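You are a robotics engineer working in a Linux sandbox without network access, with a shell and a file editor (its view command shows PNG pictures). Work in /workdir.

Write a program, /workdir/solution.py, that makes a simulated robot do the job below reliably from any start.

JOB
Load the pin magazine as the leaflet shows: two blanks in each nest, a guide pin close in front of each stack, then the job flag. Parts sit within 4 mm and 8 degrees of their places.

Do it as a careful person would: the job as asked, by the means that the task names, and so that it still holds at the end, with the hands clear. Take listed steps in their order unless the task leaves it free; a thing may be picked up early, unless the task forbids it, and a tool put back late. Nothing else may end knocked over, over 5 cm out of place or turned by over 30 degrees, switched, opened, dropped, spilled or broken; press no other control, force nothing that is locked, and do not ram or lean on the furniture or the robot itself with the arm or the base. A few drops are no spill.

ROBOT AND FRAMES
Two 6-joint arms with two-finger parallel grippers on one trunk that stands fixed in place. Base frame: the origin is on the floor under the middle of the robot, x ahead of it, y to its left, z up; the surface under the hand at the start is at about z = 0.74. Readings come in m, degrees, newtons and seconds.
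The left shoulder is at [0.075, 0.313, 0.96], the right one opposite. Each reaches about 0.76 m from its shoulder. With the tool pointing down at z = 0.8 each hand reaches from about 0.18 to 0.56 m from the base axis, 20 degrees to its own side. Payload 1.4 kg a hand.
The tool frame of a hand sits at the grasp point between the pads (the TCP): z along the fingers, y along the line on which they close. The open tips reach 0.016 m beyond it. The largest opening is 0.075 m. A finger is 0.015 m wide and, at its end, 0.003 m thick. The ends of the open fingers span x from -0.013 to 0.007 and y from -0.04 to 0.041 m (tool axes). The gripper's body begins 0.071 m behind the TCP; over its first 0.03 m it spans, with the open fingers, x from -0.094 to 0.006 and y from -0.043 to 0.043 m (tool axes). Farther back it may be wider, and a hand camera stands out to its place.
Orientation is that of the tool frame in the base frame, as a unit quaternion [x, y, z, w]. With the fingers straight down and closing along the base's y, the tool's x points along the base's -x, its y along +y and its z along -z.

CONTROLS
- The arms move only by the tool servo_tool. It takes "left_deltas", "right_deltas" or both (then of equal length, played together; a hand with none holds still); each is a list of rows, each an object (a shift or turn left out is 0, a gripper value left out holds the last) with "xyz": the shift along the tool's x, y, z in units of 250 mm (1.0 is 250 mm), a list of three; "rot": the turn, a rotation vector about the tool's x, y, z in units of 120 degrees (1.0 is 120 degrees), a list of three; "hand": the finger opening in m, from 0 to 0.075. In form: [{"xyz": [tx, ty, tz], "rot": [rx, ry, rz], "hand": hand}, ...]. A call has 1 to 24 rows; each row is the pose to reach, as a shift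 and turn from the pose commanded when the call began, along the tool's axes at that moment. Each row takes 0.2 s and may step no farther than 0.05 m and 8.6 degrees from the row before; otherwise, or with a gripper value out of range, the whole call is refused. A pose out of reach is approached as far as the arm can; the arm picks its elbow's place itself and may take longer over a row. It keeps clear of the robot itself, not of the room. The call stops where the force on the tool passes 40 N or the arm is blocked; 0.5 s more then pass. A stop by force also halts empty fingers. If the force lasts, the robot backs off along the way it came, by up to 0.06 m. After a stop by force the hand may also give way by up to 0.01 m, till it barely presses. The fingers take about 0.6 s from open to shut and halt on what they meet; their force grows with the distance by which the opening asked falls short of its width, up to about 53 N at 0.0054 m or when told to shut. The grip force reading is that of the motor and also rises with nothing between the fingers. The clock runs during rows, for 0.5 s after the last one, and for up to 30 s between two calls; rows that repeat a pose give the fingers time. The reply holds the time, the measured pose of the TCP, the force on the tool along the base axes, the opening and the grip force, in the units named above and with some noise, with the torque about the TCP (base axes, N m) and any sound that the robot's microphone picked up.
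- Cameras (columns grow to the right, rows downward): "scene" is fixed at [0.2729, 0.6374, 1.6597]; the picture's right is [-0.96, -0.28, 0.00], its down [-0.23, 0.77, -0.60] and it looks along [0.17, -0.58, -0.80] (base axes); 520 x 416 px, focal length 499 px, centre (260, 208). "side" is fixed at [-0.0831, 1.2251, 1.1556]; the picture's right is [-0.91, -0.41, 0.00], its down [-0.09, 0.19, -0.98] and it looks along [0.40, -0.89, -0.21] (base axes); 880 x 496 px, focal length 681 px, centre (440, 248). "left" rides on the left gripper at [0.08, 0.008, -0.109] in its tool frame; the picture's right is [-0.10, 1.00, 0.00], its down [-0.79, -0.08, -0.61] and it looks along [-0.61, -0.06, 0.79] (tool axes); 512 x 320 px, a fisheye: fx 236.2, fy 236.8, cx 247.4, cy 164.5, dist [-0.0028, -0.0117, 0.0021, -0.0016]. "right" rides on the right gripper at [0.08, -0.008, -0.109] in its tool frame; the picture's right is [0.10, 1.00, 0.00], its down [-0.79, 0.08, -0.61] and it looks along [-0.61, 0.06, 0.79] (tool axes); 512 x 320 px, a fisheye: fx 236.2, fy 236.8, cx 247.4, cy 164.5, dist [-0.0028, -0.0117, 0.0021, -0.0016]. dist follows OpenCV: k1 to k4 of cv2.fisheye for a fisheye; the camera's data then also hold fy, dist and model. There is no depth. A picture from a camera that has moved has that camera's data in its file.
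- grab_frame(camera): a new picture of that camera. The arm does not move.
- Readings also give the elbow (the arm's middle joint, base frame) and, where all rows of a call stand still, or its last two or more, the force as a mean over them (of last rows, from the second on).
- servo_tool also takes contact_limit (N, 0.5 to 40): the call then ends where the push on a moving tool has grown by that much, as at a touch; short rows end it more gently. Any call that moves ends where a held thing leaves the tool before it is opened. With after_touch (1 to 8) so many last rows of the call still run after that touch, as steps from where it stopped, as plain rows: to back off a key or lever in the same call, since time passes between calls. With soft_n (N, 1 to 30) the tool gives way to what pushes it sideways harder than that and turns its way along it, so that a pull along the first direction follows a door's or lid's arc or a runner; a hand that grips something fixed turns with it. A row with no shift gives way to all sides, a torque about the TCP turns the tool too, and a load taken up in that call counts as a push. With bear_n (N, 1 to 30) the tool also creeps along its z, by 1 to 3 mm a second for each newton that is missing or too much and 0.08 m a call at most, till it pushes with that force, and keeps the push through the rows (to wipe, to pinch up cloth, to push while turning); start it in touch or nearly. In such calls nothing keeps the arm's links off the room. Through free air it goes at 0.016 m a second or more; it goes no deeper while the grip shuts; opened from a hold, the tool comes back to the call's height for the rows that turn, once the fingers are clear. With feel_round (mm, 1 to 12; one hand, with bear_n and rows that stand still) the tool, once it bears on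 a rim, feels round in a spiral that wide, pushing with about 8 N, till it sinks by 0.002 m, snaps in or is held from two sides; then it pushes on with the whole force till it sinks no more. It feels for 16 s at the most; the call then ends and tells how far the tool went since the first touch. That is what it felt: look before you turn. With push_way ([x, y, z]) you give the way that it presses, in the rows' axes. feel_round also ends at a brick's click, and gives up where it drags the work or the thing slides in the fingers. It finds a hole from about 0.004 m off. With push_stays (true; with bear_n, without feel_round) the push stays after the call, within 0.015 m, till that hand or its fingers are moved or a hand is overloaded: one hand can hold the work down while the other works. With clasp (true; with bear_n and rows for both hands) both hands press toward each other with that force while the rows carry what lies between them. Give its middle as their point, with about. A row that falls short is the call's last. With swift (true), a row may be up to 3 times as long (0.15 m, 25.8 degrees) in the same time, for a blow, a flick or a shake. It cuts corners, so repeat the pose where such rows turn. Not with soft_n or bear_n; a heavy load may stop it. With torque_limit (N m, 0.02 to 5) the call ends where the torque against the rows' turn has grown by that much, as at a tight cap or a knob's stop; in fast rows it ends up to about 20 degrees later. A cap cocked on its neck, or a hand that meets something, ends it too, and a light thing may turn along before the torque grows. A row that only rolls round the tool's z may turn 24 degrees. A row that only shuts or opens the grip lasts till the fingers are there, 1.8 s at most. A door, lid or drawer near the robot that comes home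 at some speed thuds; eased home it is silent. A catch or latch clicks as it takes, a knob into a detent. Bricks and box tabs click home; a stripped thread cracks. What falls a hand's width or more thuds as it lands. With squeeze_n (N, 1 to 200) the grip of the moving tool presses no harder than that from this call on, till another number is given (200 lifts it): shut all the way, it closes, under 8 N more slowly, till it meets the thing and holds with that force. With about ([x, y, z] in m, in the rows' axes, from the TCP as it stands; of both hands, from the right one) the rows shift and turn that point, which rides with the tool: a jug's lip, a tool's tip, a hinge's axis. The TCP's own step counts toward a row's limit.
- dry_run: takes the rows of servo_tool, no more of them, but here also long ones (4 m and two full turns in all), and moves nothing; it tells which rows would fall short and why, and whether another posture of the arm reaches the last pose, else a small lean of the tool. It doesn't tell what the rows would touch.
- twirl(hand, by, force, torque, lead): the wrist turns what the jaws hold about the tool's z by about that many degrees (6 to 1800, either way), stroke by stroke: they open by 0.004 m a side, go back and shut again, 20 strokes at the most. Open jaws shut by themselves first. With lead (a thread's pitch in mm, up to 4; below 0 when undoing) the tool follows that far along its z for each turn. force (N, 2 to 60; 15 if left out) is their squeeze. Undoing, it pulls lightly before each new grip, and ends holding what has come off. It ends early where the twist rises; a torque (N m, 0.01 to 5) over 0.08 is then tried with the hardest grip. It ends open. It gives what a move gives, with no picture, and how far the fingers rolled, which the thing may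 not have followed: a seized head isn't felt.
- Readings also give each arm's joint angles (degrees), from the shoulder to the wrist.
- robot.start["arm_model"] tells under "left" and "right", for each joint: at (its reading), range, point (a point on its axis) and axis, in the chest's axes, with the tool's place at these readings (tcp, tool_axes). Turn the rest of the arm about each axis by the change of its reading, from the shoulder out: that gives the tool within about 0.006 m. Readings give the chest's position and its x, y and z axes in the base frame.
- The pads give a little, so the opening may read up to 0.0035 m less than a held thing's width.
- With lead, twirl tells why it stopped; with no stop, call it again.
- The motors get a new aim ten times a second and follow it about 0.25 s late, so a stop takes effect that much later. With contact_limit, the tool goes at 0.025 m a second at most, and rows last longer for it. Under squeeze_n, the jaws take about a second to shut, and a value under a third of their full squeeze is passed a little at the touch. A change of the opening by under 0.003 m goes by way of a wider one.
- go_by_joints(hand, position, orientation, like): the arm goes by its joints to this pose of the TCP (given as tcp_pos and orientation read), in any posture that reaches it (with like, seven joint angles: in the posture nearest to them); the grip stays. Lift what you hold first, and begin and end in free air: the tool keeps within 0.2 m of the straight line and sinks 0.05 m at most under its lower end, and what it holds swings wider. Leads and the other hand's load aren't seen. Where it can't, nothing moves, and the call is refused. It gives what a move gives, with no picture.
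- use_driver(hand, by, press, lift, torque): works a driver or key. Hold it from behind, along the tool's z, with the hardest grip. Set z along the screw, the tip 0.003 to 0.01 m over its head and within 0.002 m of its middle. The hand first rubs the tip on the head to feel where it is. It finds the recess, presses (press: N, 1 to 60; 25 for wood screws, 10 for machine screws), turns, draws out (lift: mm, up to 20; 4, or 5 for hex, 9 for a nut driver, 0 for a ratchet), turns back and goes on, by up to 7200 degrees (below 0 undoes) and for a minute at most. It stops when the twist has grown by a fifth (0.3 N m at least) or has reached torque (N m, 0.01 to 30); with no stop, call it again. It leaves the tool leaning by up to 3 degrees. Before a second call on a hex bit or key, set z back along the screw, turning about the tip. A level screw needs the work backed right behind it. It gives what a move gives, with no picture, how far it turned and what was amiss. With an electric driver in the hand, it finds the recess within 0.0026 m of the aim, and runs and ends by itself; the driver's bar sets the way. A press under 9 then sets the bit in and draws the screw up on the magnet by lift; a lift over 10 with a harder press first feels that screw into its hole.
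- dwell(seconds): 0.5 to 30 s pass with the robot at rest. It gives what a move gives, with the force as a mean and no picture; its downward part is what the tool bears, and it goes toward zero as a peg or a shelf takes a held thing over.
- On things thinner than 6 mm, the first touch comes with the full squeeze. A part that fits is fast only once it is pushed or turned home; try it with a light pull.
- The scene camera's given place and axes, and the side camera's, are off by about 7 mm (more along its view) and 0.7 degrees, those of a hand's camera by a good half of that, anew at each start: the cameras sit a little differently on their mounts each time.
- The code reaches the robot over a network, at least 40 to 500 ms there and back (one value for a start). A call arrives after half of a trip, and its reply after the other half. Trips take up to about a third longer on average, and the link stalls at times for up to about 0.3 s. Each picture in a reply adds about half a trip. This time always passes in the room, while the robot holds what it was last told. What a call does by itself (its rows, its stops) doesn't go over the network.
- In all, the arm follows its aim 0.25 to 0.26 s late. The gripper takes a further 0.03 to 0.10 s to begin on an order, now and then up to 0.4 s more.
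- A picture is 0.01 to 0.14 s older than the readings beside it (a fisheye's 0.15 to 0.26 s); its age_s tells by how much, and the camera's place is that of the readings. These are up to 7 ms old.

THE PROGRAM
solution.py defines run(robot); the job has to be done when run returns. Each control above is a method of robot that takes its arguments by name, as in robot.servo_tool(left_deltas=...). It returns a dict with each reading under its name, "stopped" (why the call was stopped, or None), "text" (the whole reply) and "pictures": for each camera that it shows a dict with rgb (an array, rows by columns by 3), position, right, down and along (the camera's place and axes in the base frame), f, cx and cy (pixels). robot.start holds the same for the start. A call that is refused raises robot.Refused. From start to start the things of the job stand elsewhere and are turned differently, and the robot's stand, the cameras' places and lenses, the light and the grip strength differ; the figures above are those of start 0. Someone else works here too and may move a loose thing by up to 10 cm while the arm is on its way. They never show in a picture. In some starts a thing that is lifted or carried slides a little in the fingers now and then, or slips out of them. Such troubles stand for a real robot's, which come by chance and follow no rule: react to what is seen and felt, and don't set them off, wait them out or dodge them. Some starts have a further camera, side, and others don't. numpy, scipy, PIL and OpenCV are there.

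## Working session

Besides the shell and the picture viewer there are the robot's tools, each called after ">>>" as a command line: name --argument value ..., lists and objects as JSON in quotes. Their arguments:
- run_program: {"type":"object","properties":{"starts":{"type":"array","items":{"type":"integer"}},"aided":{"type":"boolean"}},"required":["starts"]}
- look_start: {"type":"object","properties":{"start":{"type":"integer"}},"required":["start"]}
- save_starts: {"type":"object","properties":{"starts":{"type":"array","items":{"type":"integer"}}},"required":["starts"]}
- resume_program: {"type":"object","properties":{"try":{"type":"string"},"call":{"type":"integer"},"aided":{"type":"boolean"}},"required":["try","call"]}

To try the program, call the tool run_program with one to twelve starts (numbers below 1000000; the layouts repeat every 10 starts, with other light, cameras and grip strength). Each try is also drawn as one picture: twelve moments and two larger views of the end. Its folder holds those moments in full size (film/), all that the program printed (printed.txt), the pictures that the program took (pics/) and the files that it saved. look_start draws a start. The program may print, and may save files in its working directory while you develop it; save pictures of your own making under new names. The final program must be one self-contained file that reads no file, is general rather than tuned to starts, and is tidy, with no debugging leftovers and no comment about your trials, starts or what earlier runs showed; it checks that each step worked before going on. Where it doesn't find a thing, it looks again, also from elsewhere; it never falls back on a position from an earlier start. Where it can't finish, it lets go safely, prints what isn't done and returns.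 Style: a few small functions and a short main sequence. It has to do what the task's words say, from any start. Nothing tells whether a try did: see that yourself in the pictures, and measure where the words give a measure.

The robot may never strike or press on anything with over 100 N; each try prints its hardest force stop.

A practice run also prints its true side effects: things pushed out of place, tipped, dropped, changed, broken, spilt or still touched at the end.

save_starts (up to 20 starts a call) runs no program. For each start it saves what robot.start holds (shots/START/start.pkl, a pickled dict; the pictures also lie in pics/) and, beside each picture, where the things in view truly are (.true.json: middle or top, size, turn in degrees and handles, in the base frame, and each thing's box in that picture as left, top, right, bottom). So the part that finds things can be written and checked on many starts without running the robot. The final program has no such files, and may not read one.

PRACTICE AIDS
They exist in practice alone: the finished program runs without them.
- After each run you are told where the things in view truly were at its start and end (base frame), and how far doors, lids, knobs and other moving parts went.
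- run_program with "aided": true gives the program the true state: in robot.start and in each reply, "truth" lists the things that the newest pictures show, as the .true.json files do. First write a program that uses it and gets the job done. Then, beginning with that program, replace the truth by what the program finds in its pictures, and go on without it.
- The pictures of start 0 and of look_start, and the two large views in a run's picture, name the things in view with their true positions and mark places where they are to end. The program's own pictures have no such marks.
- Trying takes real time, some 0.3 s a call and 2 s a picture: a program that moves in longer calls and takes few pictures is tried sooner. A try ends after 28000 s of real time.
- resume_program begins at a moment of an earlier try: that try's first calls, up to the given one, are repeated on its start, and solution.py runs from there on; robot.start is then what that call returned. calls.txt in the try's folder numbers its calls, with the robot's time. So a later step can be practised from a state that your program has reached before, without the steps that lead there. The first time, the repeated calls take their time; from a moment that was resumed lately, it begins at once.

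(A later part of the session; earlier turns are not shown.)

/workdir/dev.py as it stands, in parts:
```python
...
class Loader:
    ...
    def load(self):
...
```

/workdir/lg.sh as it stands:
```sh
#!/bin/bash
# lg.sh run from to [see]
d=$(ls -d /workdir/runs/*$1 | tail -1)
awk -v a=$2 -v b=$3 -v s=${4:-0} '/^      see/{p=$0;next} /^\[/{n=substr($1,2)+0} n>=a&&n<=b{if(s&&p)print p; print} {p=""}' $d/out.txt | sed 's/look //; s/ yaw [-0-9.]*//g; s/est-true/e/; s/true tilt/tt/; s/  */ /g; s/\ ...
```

View /workdir/v/b.png

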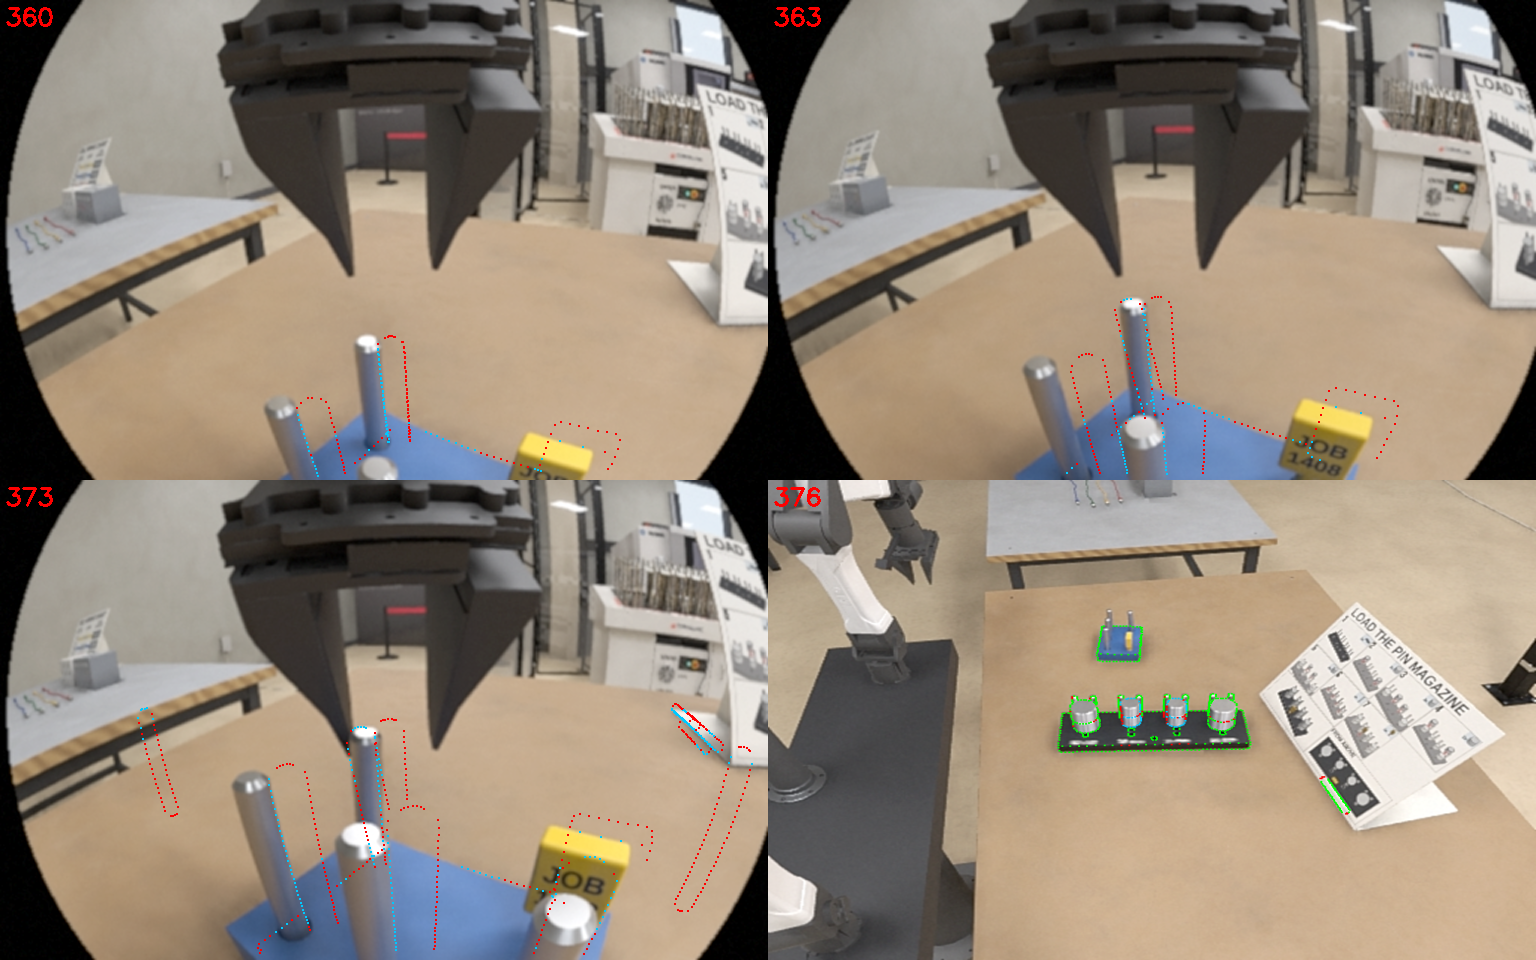

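View /workdir/v/a.png

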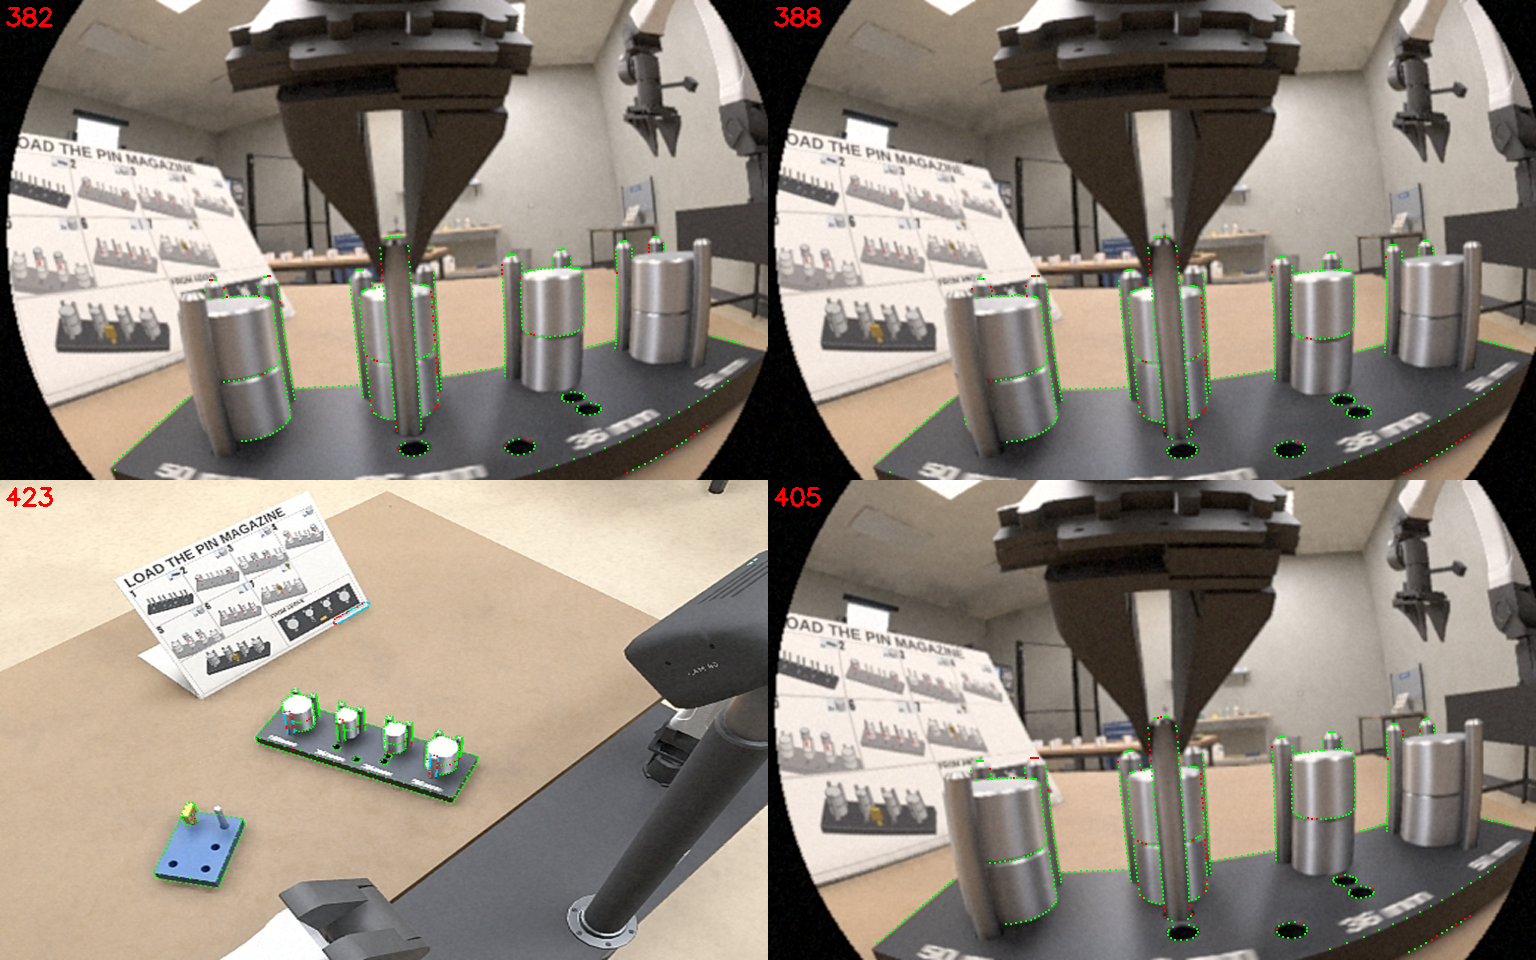

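```bash
cd /workdir; head -24 runs/012_start23/out.txt | grep -v FOUND | tail -14 | cut -c1-200; sed -n 24,44p runs/012_start23/out.txt | cut -c1-200; python - <<'E'
import pickle
st,log=pickle.load(open('/workdir/runs/012_start23/rec.pkl','rb'))
for i in list(range(0,16))+[357,358,361]:
    n,k,a=log[i]
    if 'left_deltas' in k: print(i,a['left_joint angles'],a['left_tcp_pos'])
E
```

```text
      see la0.92/0.3/37
      see la0.92/0.2/37
      see sm0.86/0.3/29
      see sm0.93/0.2/29
      see sm1.00/0.2/29
      see sm0.86/0.2/29
      see ma!0.38/1.5/469 ra0.98/1.3/91 la0.90/0.5/42 sm!0.54/0.7/26 la0.92/0.7/37 sm0.97/0.2/29 la0.89/1.0/37 sm0.97/0.3/30 la0.92/0.5/37 sm!0.53/0.4/30 gu0.98/0.5/44 gu0.98/0.5/44 gu0.86/0.3/44 gu0.
[4] survey 0
      see ma!0.32/1.3/265 ma!0.34/1.3/267 ra0.92/1.4/36 la0.83/0.6/41 sm0.93/0.5/29 la0.95/0.5/37 gu1.00/0.5/19 jo0.96/0.3/26
[6] look left  F [-4.2  0.4 -1.5]
      see fi0.99/1.2/104 ma0.88/2.7/320 la0.96/1.4/49 sm!0.78/0.5/32 sm!0.77/0.2/31 sm0.78/0.6/32 la0.97/0.8/37 sm1.00/0.5/21
[9] look left  F [ 2.8 -1.   0.3]
      see fi0.88/0.8/104 ma0.92/2.7/452 ra1.00/1.3/38 sm0.97/0.5/37 la0.86/0.5/21 sm0.97/0.4/29 jo1.00/0.6/26
[12] look left  F [-5.6  3.  -1. ]
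[12] look left  F [-5.6  3.  -1. ]
      see ma0.91/2.2/456 la0.91/0.6/32
[14] look left  F [ 2.2 -1.2 -0.2]
      see ma0.96/3.4/402 ra0.95/1.1/66 sm1.00/0.4/29 sm0.97/0.1/29 jo0.88/0.3/24
[18] look right  F [ 0.6 -1.   1.2]
      see fi0.99/3.4/104 ma0.96/2.2/521 ra0.97/0.7/62 sm1.00/0.4/35 sm0.93/0.6/29
[21] look right  F [ 3.1  2.1 -0.1]
      see fi0.92/0.9/104 ma0.95/4.5/561 ra1.00/1.6/41
[24] look right  F [0.6 1.2 1.5]
      see ma0.95/3.7/388 ra0.98/1.1/62 la0.93/1.2/58 sm0.97/1.0/39 la0.90/0.6/40 sm0.97/0.4/29 gu1.00/0.6/31 jo1.00/0.4/27
[26] look right  F [ 0.1  0.  -1.7]
[26] MOVE the lower blank of nest 1 right 0.0  pitch 35 spin 0 tip [-2.6  0.  12. ] off [0. 0. 0.]
      see ma0.96/2.8/363 ra1.00/0.3/54 la0.88/0.8/52 sm0.86/0.5/37 la1.00/1.2/39 sm0.97/0.7/31 la0.95/0.5/41
[30] look right est [  31.8 -251.2   16. ] tilt 0.0 yaw 29 | est-true [ 1.4  1.  -0. ] true tilt 0 yaw 25.0 F [ 2.9  1.6 -0.8]
      see ma0.92/1.0/262 ra0.98/0.5/51 la0.95/0.6/87 sm0.96/1.2/84 sm0.81/0.5/43 la0.98/1.2/55 sm0.91/0.6/22 la0.91/0.3/46
[32] look right est [  31.6 -251.4   16. ] tilt 0.0 yaw 29 | est-true [ 1.2  0.8 -0. ] true tilt 0 yaw 25.0 F [-0.1  0.7  1.3]
      see (3.6) (3.0) (1.4) (1.5) (0.4) ma0.90/0.8/238 ra1.00/0.6/53 la0.98/0.9/98 sm0.98/0.9/102 sm0.93/0.4/29 la1.00/0.7/44 sm1.00/0.3/21 la0.88/0.1/32
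[37] look right est [  31.5 -251.3   16. ] tilt 0.0 yaw 29 | est-true [ 1.1  0.9 -0. ] true tilt 0 yaw 25.0 F [ 1.1  0.7 -1.3]
[38] closed 0.0493 [3.1 1.4 0.2]
      see ma0.96/1.9/433 la0.93/0.4/98
[42] look right est [-129.3   -7.8  144.3] tilt 0.5 yaw 90 | est-true [ 0.1 -1.7  1.3] true tilt 1 yaw 86.0 F [-4.  -4.9 -2.8]
0 [-80.0, -5.0, 0.0, 107.8, 62.0, 90.1, 0.0] [0.1069, 0.5658, 0.9836]
4 [20.2, 24.3, 0.0, 79.3, 61.7, 90.3, 1.8] [0.4345, 0.1614, 0.958]
7 [21.1, 0.7, 0.0, 131.9, 5.0, 91.9, -1.2] [0.411, 0.1711, 0.8952]
10 [26.2, 50.2, 0.0, 54.1, 54.3, 108.5, 37.4] [0.5476, 0.09, 0.8906]
12 [14.0, 12.3, 0.0, 112.1, 34.8, 75.0, -42.4] [0.4138, 0.1971, 0.8908]
14 [-79.7, -5.5, 0.0, 107.7, 59.8, 91.2, -2.1] [0.1047, 0.5755, 0.9874]
357 [-23.4, 39.2, 0.0, 77.5, 26.7, 93.1, 1.7] [0.5532, 0.5215, 0.8895]
358 [-23.5, 39.4, 0.0, 77.1, 26.7, 93.0, 1.6] [0.5541, 0.5231, 0.8898]
361 [-23.4, 40.6, 0.0, 78.8, 24.6, 93.1, 1.6] [0.5528, 0.5214, 0.8719]
```

```bash
cd /workdir; for s in 20 21 22 25 26 29 32; do echo -n "$s: "; grep '^\[.*\(short\|MOVE the \(gui\|job\)\)' runs/012_start$s/out.txt | awk '/MOVE/{printf "| "; next}{printf "%s ",$3}'; echo; done; for s in 20 21 22 25 26 29 32; do echo "$s: slides $(grep -c 'MOVE.*slide' runs/012_start$s/out.txt) $(grep inspect runs/012_start$s/out.txt | tr -d ' ,' | tr '\n' ' ')"; done;  ./lg.sh 012_start32 366 382 1 230
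```

```text
20: | -1.0 | -4.2 | -0.8 | -0.6 | 15.9 10.3 0.7 
21: | 9.0 -1.0 | 8.9 8.8 8.5 -0.7 | -0.1 | 0.2 | 0.1 
22: | -0.8 | 9.5 1.4 | 1.9 | 9.2 9.1 2.8 | 1.0 | 1.9 
25: | 0.2 | -3.4 | 0.1 | -3.8 | 15.1 14.6 -0.4 
26: | -0.3 | 10.0 10.0 -1.9 | 10.0 10.0 9.9 0.6 | -0.3 | 9.1 9.2 8.8 2.0 | 6.2 -0.6 | 8.7 1.1 | 9.1 6.8 -1.1 | 9.3 9.5 9.2 4.3 | 9.8 9.7 1.8 | 15.5 15.3 0.4 
29: | 0.1 | 8.5 0.2 | 0.7 | 0.2 | 6.6 6.5 -1.1 | 1.2 | 5.1 0.9 | 9.4 0.5 | 5.1 0.5 
32: | 2.8 | -0.1 | -0.1 | 10.0 10.0 9.9 9.9 | 10.4 10.4 9.9 2.0 | 
20: slides 0 [390]inspect[0000000000000] [395]inspect[000000000np.int64(0)np.int64(1)00] 
21: slides 0 [418]inspect[00000000000np.int64(0)0] [423]inspect[00000000000np.int64(0)0] 
22: slides 2 [481]inspect[000000000np.int64(0)000] [486]inspect[0000000000000] 
25: slides 1 [422]inspect[0000000000000] [427]inspect[0000000000000] 
26: slides 0 [563]inspect[0000000000000] [568]inspect[0000000000000] 
29: slides 0 [478]inspect[0000000000000] [483]inspect[00000000000np.int64(0)0] 
32: slides 1 
 see ma0.99/1.4/292 gu0.94/0.3/62 sm0.71/0.2/48 sm0.77/0.3/31 la0.91/0.4/46 sm0.96/0.3/52 la1.00/0.5/20
[366] left est [-43.1 -5.3 52.] tilt 0.1 | e [0.4 0.2 -0.] tt 0 F [0.5 -1.1 2.]
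 see (4.4) (0.8) (0.4) ma0.94/0.9/400 gu0.92/0.3/71 sm0.80/0.4/45 sm0.71/0.5/34 la0.95/0.7/43 sm0.93/0.9/56 la1.00/0.8/25
[369] left est [-43.1 -5.3 52.] tilt 0.2 | e [0.3 0.2 -0.] tt 0 F [0.4 -0.3 0.2]
[370] closed 0.0107 [0.4 0.4 2.8]
 see ma0.94/1.3/128 gu0.92/1.0/90 sm0.89/0.4/18 sm0.91/0.7/35 la1.00/0.8/24
[374] left est [-39.3 -14. 170.3] tilt 0.8 | e [0.6 -0.9 0.3] tt 0 F [3. -2.4 0.3]
 see ma0.98/1.1/333 gu0.91/0.5/90 sm0.68/0.2/40 sm0.79/0.3/28 la0.96/0.7/55 sm0.94/0.4/54 la1.00/0.4/33
[376] left est [-44.9 -14.2 86.] tilt 0.4 | e [0.4 -0.9 1.] tt 0 F [0.2 0.2 0.3]
 see (7.0) (2.2) (0.6) ma0.96/1.2/352 gu0.93/0.7/90 sm0.74/0.3/47 sm0.68/0.2/31 la0.98/0.8/43 sm0.93/0.3/55 la1.00/0.4/25
[380] left est [-43.5 -6.1 75.] tilt 0.2 | e [0. -0.7 1.] tt 1 F [-0.9 0.8 -2.]
 see ma0.92/1.5/358 gu0.92/0.3/85 sm0.79/0.3/48 sm0.68/0.3/31 la0.95/0.9/43 sm0.95/0.7/56 la1.00/0.6/25
[382] left est [-43.4 -5.5 68.] tilt 0.3 | e [0.1 -0.1 1.] tt 1 F [-0.2 1.6 5.1]
[382] short 10.0
```

```bash
cd /workdir; grep 'MOVE\|SETBACK\|LOST\|FOUND' runs/012_start27/out.txt | tail -n +9 | sed 's/  */ /g' | cut -c1-150 | head -32
```

```text
[26] MOVE the lower blank of nest 1 right 0.0 pitch 35 spin 0 tip [-2.6 0. 12. ] off [0. 0. 0.]
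[52] MOVE the lower blank of nest 4 left 6.2 pitch 52 spin -40 tip [-0.5 0. 12. ] off [-0.1 -7.1 3. ]
[89] MOVE the lower blank of nest 4 left 3.6 slide pitch 45 spin -40 tip [-7.7 0. 12. ] off [ 0. -0. 0.]
[114] MOVE the lower blank of nest 2 right 0.9 pitch 45 spin 0 tip [-1.4 0. 12. ] off [0. 0. 0.]
[143] MOVE the lower blank of nest 3 right 3.8 pitch 56 spin -10 tip [ 0.1 0. 12. ] off [-0. -0.1 2.2]
[177] MOVE the upper blank of nest 1 right 0.0 pitch 35 spin 0 tip [-2.6 0. 12. ] off [0. 0. 0.]
[209] MOVE the lower blank of nest 3 left 1.5 slide pitch 0 spin 180 tip [-4.5 0. 12. ] off [ 0. -0. 0.]
[237] MOVE the upper blank of nest 4 right 8.4 pitch 59 spin -40 tip [ 0.6 0. 20. ] off [-0.1 -7.1 3. ]
[270] SETBACK work_on the right arm stopped: stopped in row 3 (right hand): the force on the tool passed its limit at 40 N (the readings are from afte
[271] MOVE the upper blank of nest 4 right 6.6 pitch 59 spin -40 tip [ 1.4 0.1 19.9] off [-0.1 -7.1 3. ]
[292] MOVE the upper blank of nest 4 left 3.6 slide pitch 45 spin -40 tip [-7.7 0. 12. ] off [ 0. -0. 0.]
[331] MOVE the upper blank of nest 2 right 0.9 pitch 45 spin 0 tip [-1.4 0. 12. ] off [0. 0. 0.]
[383] SETBACK work_on the right hand stays 6 mm off its goal
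[383] MOVE the upper blank of nest 2 right 0.9 pitch 45 spin 0 tip [-1.4 0. 12. ] off [0. 0. 0.]
[434] SETBACK work_on the right hand stays 6 mm off its goal
[434] MOVE the upper blank of nest 2 right 0.9 pitch 45 spin 0 tip [-1.4 0. 12. ] off [0. 0. 0.]
[485] SETBACK work_on the right hand stays 6 mm off its goal
[485] MOVE the upper blank of nest 2 right 1.1 pitch 52 spin 0 tip [-0.5 0. 12. ] off [0. 0. 0.]
[547] MOVE the upper blank of nest 3 right 3.8 pitch 56 spin -10 tip [ 0.1 0. 12. ] off [-0. -0.1 2.2]
[598] SETBACK work_on the right hand stays 7 mm off its goal
[598] MOVE the upper blank of nest 3 right 3.8 pitch 56 spin -10 tip [ 0.1 0. 12. ] off [-0. -0.1 2.2]
[649] SETBACK work_on the right hand stays 7 mm off its goal
[649] MOVE the upper blank of nest 3 right 3.8 pitch 56 spin -10 tip [ 0.1 0. 12. ] off [-0. -0.1 2.2]
[700] SETBACK work_on the right hand stays 6 mm off its goal
[700] MOVE the upper blank of nest 3 right 4.0 pitch 56 spin -10 tip [ 0.1 0. 12. ] off [-0. -0.1 2.2]
[751] SETBACK work_on the right hand stays 7 mm off its goal
[751] MOVE the upper blank of nest 3 right 4.1 pitch 56 spin -10 tip [ 0.1 0. 20. ] off [-0. -0.1 2.2]
[802] SETBACK work_on the right hand stays 6 mm off its goal
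[802] MOVE the upper blank of nest 3 right 3.9 pitch 56 spin -10 tip [ 0.1 0. 12. ] off [-0. -0.1 2.2]
[853] SETBACK work_on the right hand stays 6 mm off its goal
[853] MOVE the upper blank of nest 3 right 4.4 pitch 52 spin -10 tip [-0.5 0. 12. ] off [-0. -0.1 2.2]
[904] SETBACK work_on the right hand stays 7 mm off its goal
```

```bash
cd /workdir; ls; wc -l src/*; cat src/1_geometry.py
```

```text
L1.py
build.py
dbg.py
dev.py
ed.py
fits.pkl
fits2.pkl
kin.py
lay.py
lg.sh
lib0.py
lib1.py
mont.py
mont2.py
obs.pkl
ov.py
pics
rp.py
runs
seen.pkl
sheet.py
shots
solution.py
src
src_v1
start0
t1.py
t10.py
t11.py
t12.py
t2.py
t3.py
t4.py
t5.py
t6.py
t7.py
t8.py
t9.py
tf.py
tf2.py
tf3.py
th.py
tm.py
tp.py
tp2.py
tq.py
tq2.py
ts.py
v
vis0.py
vis1.py
z.py
zm.py
  304 src/1_geometry.py
  480 src/2_vision.py
  227 src/3_arm.py
  192 src/4_plan.py
  278 src/5_job.py
 1481 total
"""Load the pin magazine: eight blanks, four guide pins and the job flag, in the leaflet's order.

The arms read their own poses only roughly, so one Kalman filter estimates the errors of arms and
cameras together with the places of all things, from their outlines in the pictures. Grips are
chosen by search: reach is short, and the hand has little room between the pins.
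"""
from collections import Counter, namedtuple
from itertools import product

import cv2
import numpy as np
from numpy.linalg import inv, norm
from scipy.spatial.transform import Rotation

MM = 0.001
DEG = np.pi / 180
TABLE = 0.74
X, Y, UP = np.eye(3)


class Setback(Exception):
    """A step did not work out; the message tells what was seen or felt."""


# ---------------------------------------------------------------- poses

def frame(shift=(0, 0, 0), turn=(0, 0, 0)):
    """Poses (4 x 4) from shifts and rotation vectors."""
    shift, turn = np.broadcast_arrays(np.asarray(shift, float), np.asarray(turn, float))
    pose = np.zeros(shift.shape[:-1] + (4, 4))
    turns = Rotation.from_rotvec(turn.reshape(-1, 3).copy()).as_matrix()
    pose[..., :3, :3] = turns.reshape(shift.shape + (3,))
    pose[..., :3, 3] = shift
    pose[..., 3, 3] = 1
    return pose


def turn_of(pose):
    turns = Rotation.from_matrix(pose[..., :3, :3].reshape(-1, 3, 3)).as_rotvec()
    return turns.reshape(pose.shape[:-2] + (3,))


def place_of(pose):
    return pose[..., :3, 3]


def twist_of(pose):
    return np.concatenate([place_of(pose), turn_of(pose)], -1)


def apply(pose, points):
    return points @ np.swapaxes(pose[..., :3, :3], -1, -2) + pose[..., None, :3, 3]


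def shifted(pose, shift):
    return frame(shift) @ pose


def unit(v):
    return v / (norm(v, axis=-1, keepdims=True) + 1e-12)


def level(v):
    return v * np.array([1, 1, 0])


def heading(angle):
    return np.stack([np.cos(angle), np.sin(angle), 0 * angle], -1)


def bearing(v):
    return np.arctan2(v[..., 1], v[..., 0])


def wrapped(angle):
    return (angle + np.pi) % (2 * np.pi) - np.pi


def spread(shift_mm, turn_deg):
    """Six standard deviations of a pose, in m and rad."""
    return np.r_[np.ones(3) * shift_mm * MM, np.ones(3) * turn_deg * DEG]


def hand_turn(spin, pitch):
    """The tool tipped by pitch from straight down toward the bearing spin; the jaws close level."""
    spin, pitch = np.broadcast_arrays(spin, pitch)
    return frame(turn=spin[..., None] * UP) @ frame(turn=(np.pi - pitch[..., None]) * Y)


# ---------------------------------------------------------------- shapes

# An upright box or cylinder; foot is the middle of its underside, chamfer a width and a depth.
Solid = namedtuple("Solid", "foot half height is_round chamfer")
# Tip heights: how many mm above its foot the fingertips may be on a gripped thing, the firmer grip first.
Shape = namedtuple("Shape", "name material solids holes tip_heights weight", defaults=((), (), 0))
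Seat = namedtuple("Seat", "name shape parent pose")


def box(foot, length, width, height):
    return Solid(np.array(foot) * MM, np.array([length, width]) * MM / 2, height * MM, False, None)


def rod(foot, diameter, height, chamfer):
    return Solid(np.array(foot) * MM, np.full(2, diameter * MM / 2), height * MM, True, np.array(chamfer) * MM)


# The magazine's own axes, in mm: x along its row of nests, y toward its fixed pins.
NESTS = (-129, -43, 43, 129)
PLATE, HOLE_FLOOR, BLANK_HEIGHT = 24, 6, 32
BACK_ROW, INNER_ROW, OUTER_ROW, FLAG_ROW = 36.8, -5.4, -21.4, -35
HOLE_RADIUS = 6.4 * MM
RACK_HOLES = np.array([(x, y, HOLE_FLOOR) for x, y in ((-45, -25), (0, -25), (45, -25), (-45, 25), (45, 25))]) * MM

MAGAZINE = Shape(
    "magazine", "black",
    [box((0, 0, 2), 356, 110, PLATE - 2)]
    + [rod((x + side, BACK_ROW, HOLE_FLOOR), 11.85, 92, (4, 4)) for x in NESTS for side in (-17, 17)],
    np.array([(x, y, PLATE - 0.5) for x, y in [*product(NESTS, (INNER_ROW, OUTER_ROW)), (0, FLAG_ROW)]]) * MM)
RACK = Shape("rack", "blue", [box((0, 0, 0), 134, 94, 26)])
LARGE = Shape("large blank", "metal", [rod((0, 0, 0), 50, BLANK_HEIGHT, (1.2, 1.2))], (), (12, 20), 1.7)
SMALL = Shape("small blank", "metal", [rod((0, 0, 0), 35.9, BLANK_HEIGHT, (1.2, 1.2))], (), (12, 20), 0.9)
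PIN = Shape("guide pin", "metal", [rod((0, 0, 0), 11.85, 92, (2.7, 3))], (), (70, 77), 0.7)
FLAG = Shape("job flag", "yellow", [rod((0, 0, 0), 12, 36.5, (2, 3)), box((0, 0, 36.5), 29.4, 10.8, 33)],
             (), (46, 55), 0.2)
BEAM = box((70, 0, 810), 230, 860, 72)

# A finger in the tool's axes: at each z its thickness and the x of its slanted edge.
FINGER_Z = np.array([-55, -36, -24, -18, -10, -5, 4, 16]) * MM
FINGER_THICKNESS = np.array([23.8, 17.5, 12.3, 9.7, 7.5, 6.1, 4.75, 2.6]) * MM
FINGER_SLANT = np.array([-94, -50, -33.2, -29.5, -24.6, -21.3, -15.4, -4]) * MM
TIP = np.array([6.5, 0, 16]) * MM
TIP_CORNERS = np.array([TIP, (FINGER_SLANT[-1], 0, TIP[2])])
PAD = np.array([0, 0, 6]) * MM
WIDEST = 75 * MM


def is_blank(shape):
    return shape is LARGE or shape is SMALL


def is_lying(pose):
    return pose[2, 2] < 0.6


def in_hole(thing):
    """Whether a part, or a seat, is a pin's or the flag's in the magazine or the rack."""
    return not is_blank(thing.shape) and thing.parent.shape is not None


def laid_down(shape):
    """The pose of a part that lies along x with its middle over the origin, and the box of its lower half."""
    top = shape.solids[-1]
    length, radius = top.foot[2] + top.height, shape.solids[0].half[0]
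    pose = frame((-length / 2, 0, radius), np.pi / 2 * Y) @ frame(turn=np.pi / 2 * UP)
    return pose, box((0, 0, 0), length / MM, (top.half[0] + radius) / MM, 1.2 * radius / MM)


def seats_of(magazine):
    """The places to fill, in the leaflet's order."""
    nests = [(n, NESTS[n - 1], shape, row) for shape, row, numbers in
             ((LARGE, OUTER_ROW, (1, 4)), (SMALL, INNER_ROW, (2, 3))) for n in numbers]
    seats = []
    for (layer, word), (n, x, shape, _) in product(enumerate(("lower", "upper")), nests):
        y = BACK_ROW - np.sqrt((shape.solids[0].half[0] / MM + 6) ** 2 - 17 ** 2)
        seats.append((f"the {word} blank of nest {n}", shape, (x, y, PLATE + layer * BLANK_HEIGHT)))
    seats += [(f"the guide pin of nest {n}", PIN, (x, row, HOLE_FLOOR)) for n, x, _, row in nests]
    seats.append(("the job flag", FLAG, (0, FLAG_ROW, HOLE_FLOOR)))
    return [Seat(name, shape, magazine, frame(np.array(place) * MM)) for name, shape, place in seats]


def lattice(xs, ys, zs):
    return np.stack(np.meshgrid(xs, ys, zs, indexing="ij"), -1).reshape(-1, 3)


def finger_points(opening, side):
    rows = []
    for z in np.r_[16:-20:-4, -20:-56:-7] * MM:
        xs = np.linspace(np.interp(z, FINGER_Z, FINGER_SLANT), TIP[0], 4)
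        ys = opening / 2 + np.linspace(0, np.interp(z, FINGER_Z, FINGER_THICKNESS), 2 + (z < -0.02))
        rows.append(lattice(xs, side * ys, [z]))
    return np.vstack(rows)


def palm_points(opening):
    half = max(opening / 2 + 26 * MM, 50 * MM)
    return lattice(np.array([-96, -40, -15, 9]) * MM, np.linspace(-half, half, 11), [-0.055, -0.07, -0.085])


def hand_points(opening):
    """Points on fingers, palm, wrist and camera; the camera's lie a little outside it."""
    edge = np.array([-13, 0, 13]) * MM
    camera = apply(frame((0.087, 0, -0.118), -37 * DEG * Y), lattice(edge, 1.7 * edge, edge))
    stalk = lattice(np.arange(-0.01, 0.08, 0.01), edge, [-0.112])
    wrist = lattice([-0.01], 2 * edge, np.arange(-0.2, -0.09, 0.015))
    return np.vstack([finger_points(opening, 1), finger_points(opening, -1), palm_points(opening),
                      camera, stalk, wrist])


def solid_points(solid):
    ring = heading(np.arange(0, 360, 22.5) * DEG)
    if not solid.is_round:
        ring /= abs(ring).max(1, keepdims=True)
    return np.vstack([solid.foot + ring * np.r_[solid.half, 0] + z * UP for z in np.linspace(0, solid.height, 4)])


def shape_points(shape):
    return np.vstack([solid_points(solid) for solid in shape.solids])


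def solid_distance(solid, points):
    """How far points lie outside a solid; below zero inside it."""
    p = points - solid.foot
    if solid.is_round:
        side = np.hypot(p[..., 0], p[..., 1]) - solid.half[0]
    else:
        over = abs(p[..., :2]) - solid.half
        side = norm(np.maximum(over, 0), axis=-1) + np.minimum(over.max(-1), 0)
    end = abs(p[..., 2] - solid.height / 2) - solid.height / 2
    return np.hypot(np.maximum(side, 0), np.maximum(end, 0)) + np.minimum(np.maximum(side, end), 0)


def solid_hides(solid, eye, points):
    """Whether the solid, a little widened, lies between the eye and each point."""
    start, ray, half = eye - solid.foot, points - eye + 1e-9, solid.half + 1.5 * MM
    slabs = np.sort([(np.r_[-half, -MM] - start) / ray, (np.r_[half, solid.height - MM] - start) / ray], 0)
    enter, leave = slabs[0].max(1), slabs[1].min(1)
    if solid.is_round:
        square, along = (ray[:, :2] ** 2).sum(1), ray[:, :2] @ start[:2]
        root = np.sqrt(np.maximum(along ** 2 - square * (start[:2] @ start[:2] - half[0] ** 2), 0))
        enter, leave = np.maximum(enter, (-along - root) / square), np.minimum(leave, (root - along) / square)
    return (enter < leave) & (enter < 1) & (leave > 0)


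# ---------------------------------------------------------------- outlines
# An outline has one row for each edge point: place, tangent, outward direction and polarity
# (1: brighter outside, -1: darker outside, 0: any change of colour).

def edge_rows(points, tangent, outward, polarity):
    return np.column_stack([*np.broadcast_arrays(points, tangent, outward), np.full(len(points), polarity)])


def line_edge(a, b, outward, step, polarity=0):
    count = max(2, int(norm(b - a) / step))
    return edge_rows(a + np.outer(np.arange(count) + 0.5, b - a) / count, unit(b - a), outward, polarity)


def arc_edge(centre, radius, middle, half_angle, step, polarity=0):
    count = max(3, int(2 * half_angle * radius / step))
    out = heading(middle + half_angle * ((2 * np.arange(count) + 1) / count - 1))
    return edge_rows(centre + radius * out, np.cross(UP, out), out, polarity)


def rod_outline(solid, eye, step):
    radius, (width, depth), to_eye = solid.half[0], solid.chamfer, eye - solid.foot
    near, facing = bearing(to_eye), np.arccos(min(radius / norm(to_eye[:2]), 0.95))
    rows = []
    for out in heading(near + np.array([-facing, facing])):
        foot = solid.foot + radius * out
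        rows.append(line_edge(foot + depth * UP, foot + (solid.height - depth) * UP, out, step))
    for z, sign in ((0, -1), (solid.height, 1)):
        beyond = sign * (to_eye[2] - z)
        middle, half_angle = (near + np.pi, np.pi - facing) if beyond > 0 else (near, facing)
        rim = arc_edge(solid.foot + (z - sign * depth) * UP, radius, middle, 0.9 * half_angle, step)
        out = rim[:, 6:9]
        chamfer_seen = depth * (out @ to_eye - radius) + width * beyond > 0
        rim[:, :3] += (chamfer_seen != (beyond > 0))[:, None] * (sign * depth * UP - width * out)
        rim[:, 6:9] += sign * UP
        rows.append(rim)
    return np.vstack(rows)


def box_outline(solid, eye, step, dark):
    corners = solid.foot + np.array([(-1, -1, 0), (1, -1, 0), (1, 1, 0), (-1, 1, 0)]) * np.r_[solid.half, 0]
    faces, top = np.array([-Y, X, Y, -X]), solid.height * UP
    seen = ((eye - corners) * faces).sum(1) > 0
    from_above = eye[2] > solid.foot[2] + solid.height
    rows = []
    for i, (a, b) in enumerate(zip(corners, np.roll(corners, -1, 0))):
        if seen[i]:
            rows += [line_edge(a, b, faces[i], step, dark), line_edge(a + top, b + top, faces[i], 2 * step, -dark)]
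        elif from_above:
            rows.append(line_edge(a + top, b + top, faces[i], step, dark))
        if seen[i] != seen[i - 1]:
            rows.append(line_edge(a, a + top, faces[i] + faces[i - 1], step, dark))
    return np.vstack(rows)


def holes_outline(holes, step):
    rows = np.vstack([arc_edge(hole, HOLE_RADIUS, 0, np.pi, step, 1) for hole in holes])
    to_neighbour = np.sort(norm(rows[:, None, :3] - holes, axis=2), 1)[:, 1]
    return rows[to_neighbour > HOLE_RADIUS + 4.5 * MM]


def fingers_outline(opening):
    rows = []
    for side in (1, -1):
        inner = np.column_stack([FINGER_SLANT, np.full(len(FINGER_Z), side * opening / 2), FINGER_Z])
        outer = inner * [0, 1, 1] + TIP[0] * X + np.outer(side * FINGER_THICKNESS, Y)
        inner = np.vstack([inner[2:], TIP + side * opening / 2 * Y])
        for chain, out in ((outer[1:], side * Y), (inner, -side * Y)):
            rows += [line_edge(a, b, out, 2 * MM, 1) for a, b in zip(chain, chain[1:])]
    return np.vstack(rows)
```

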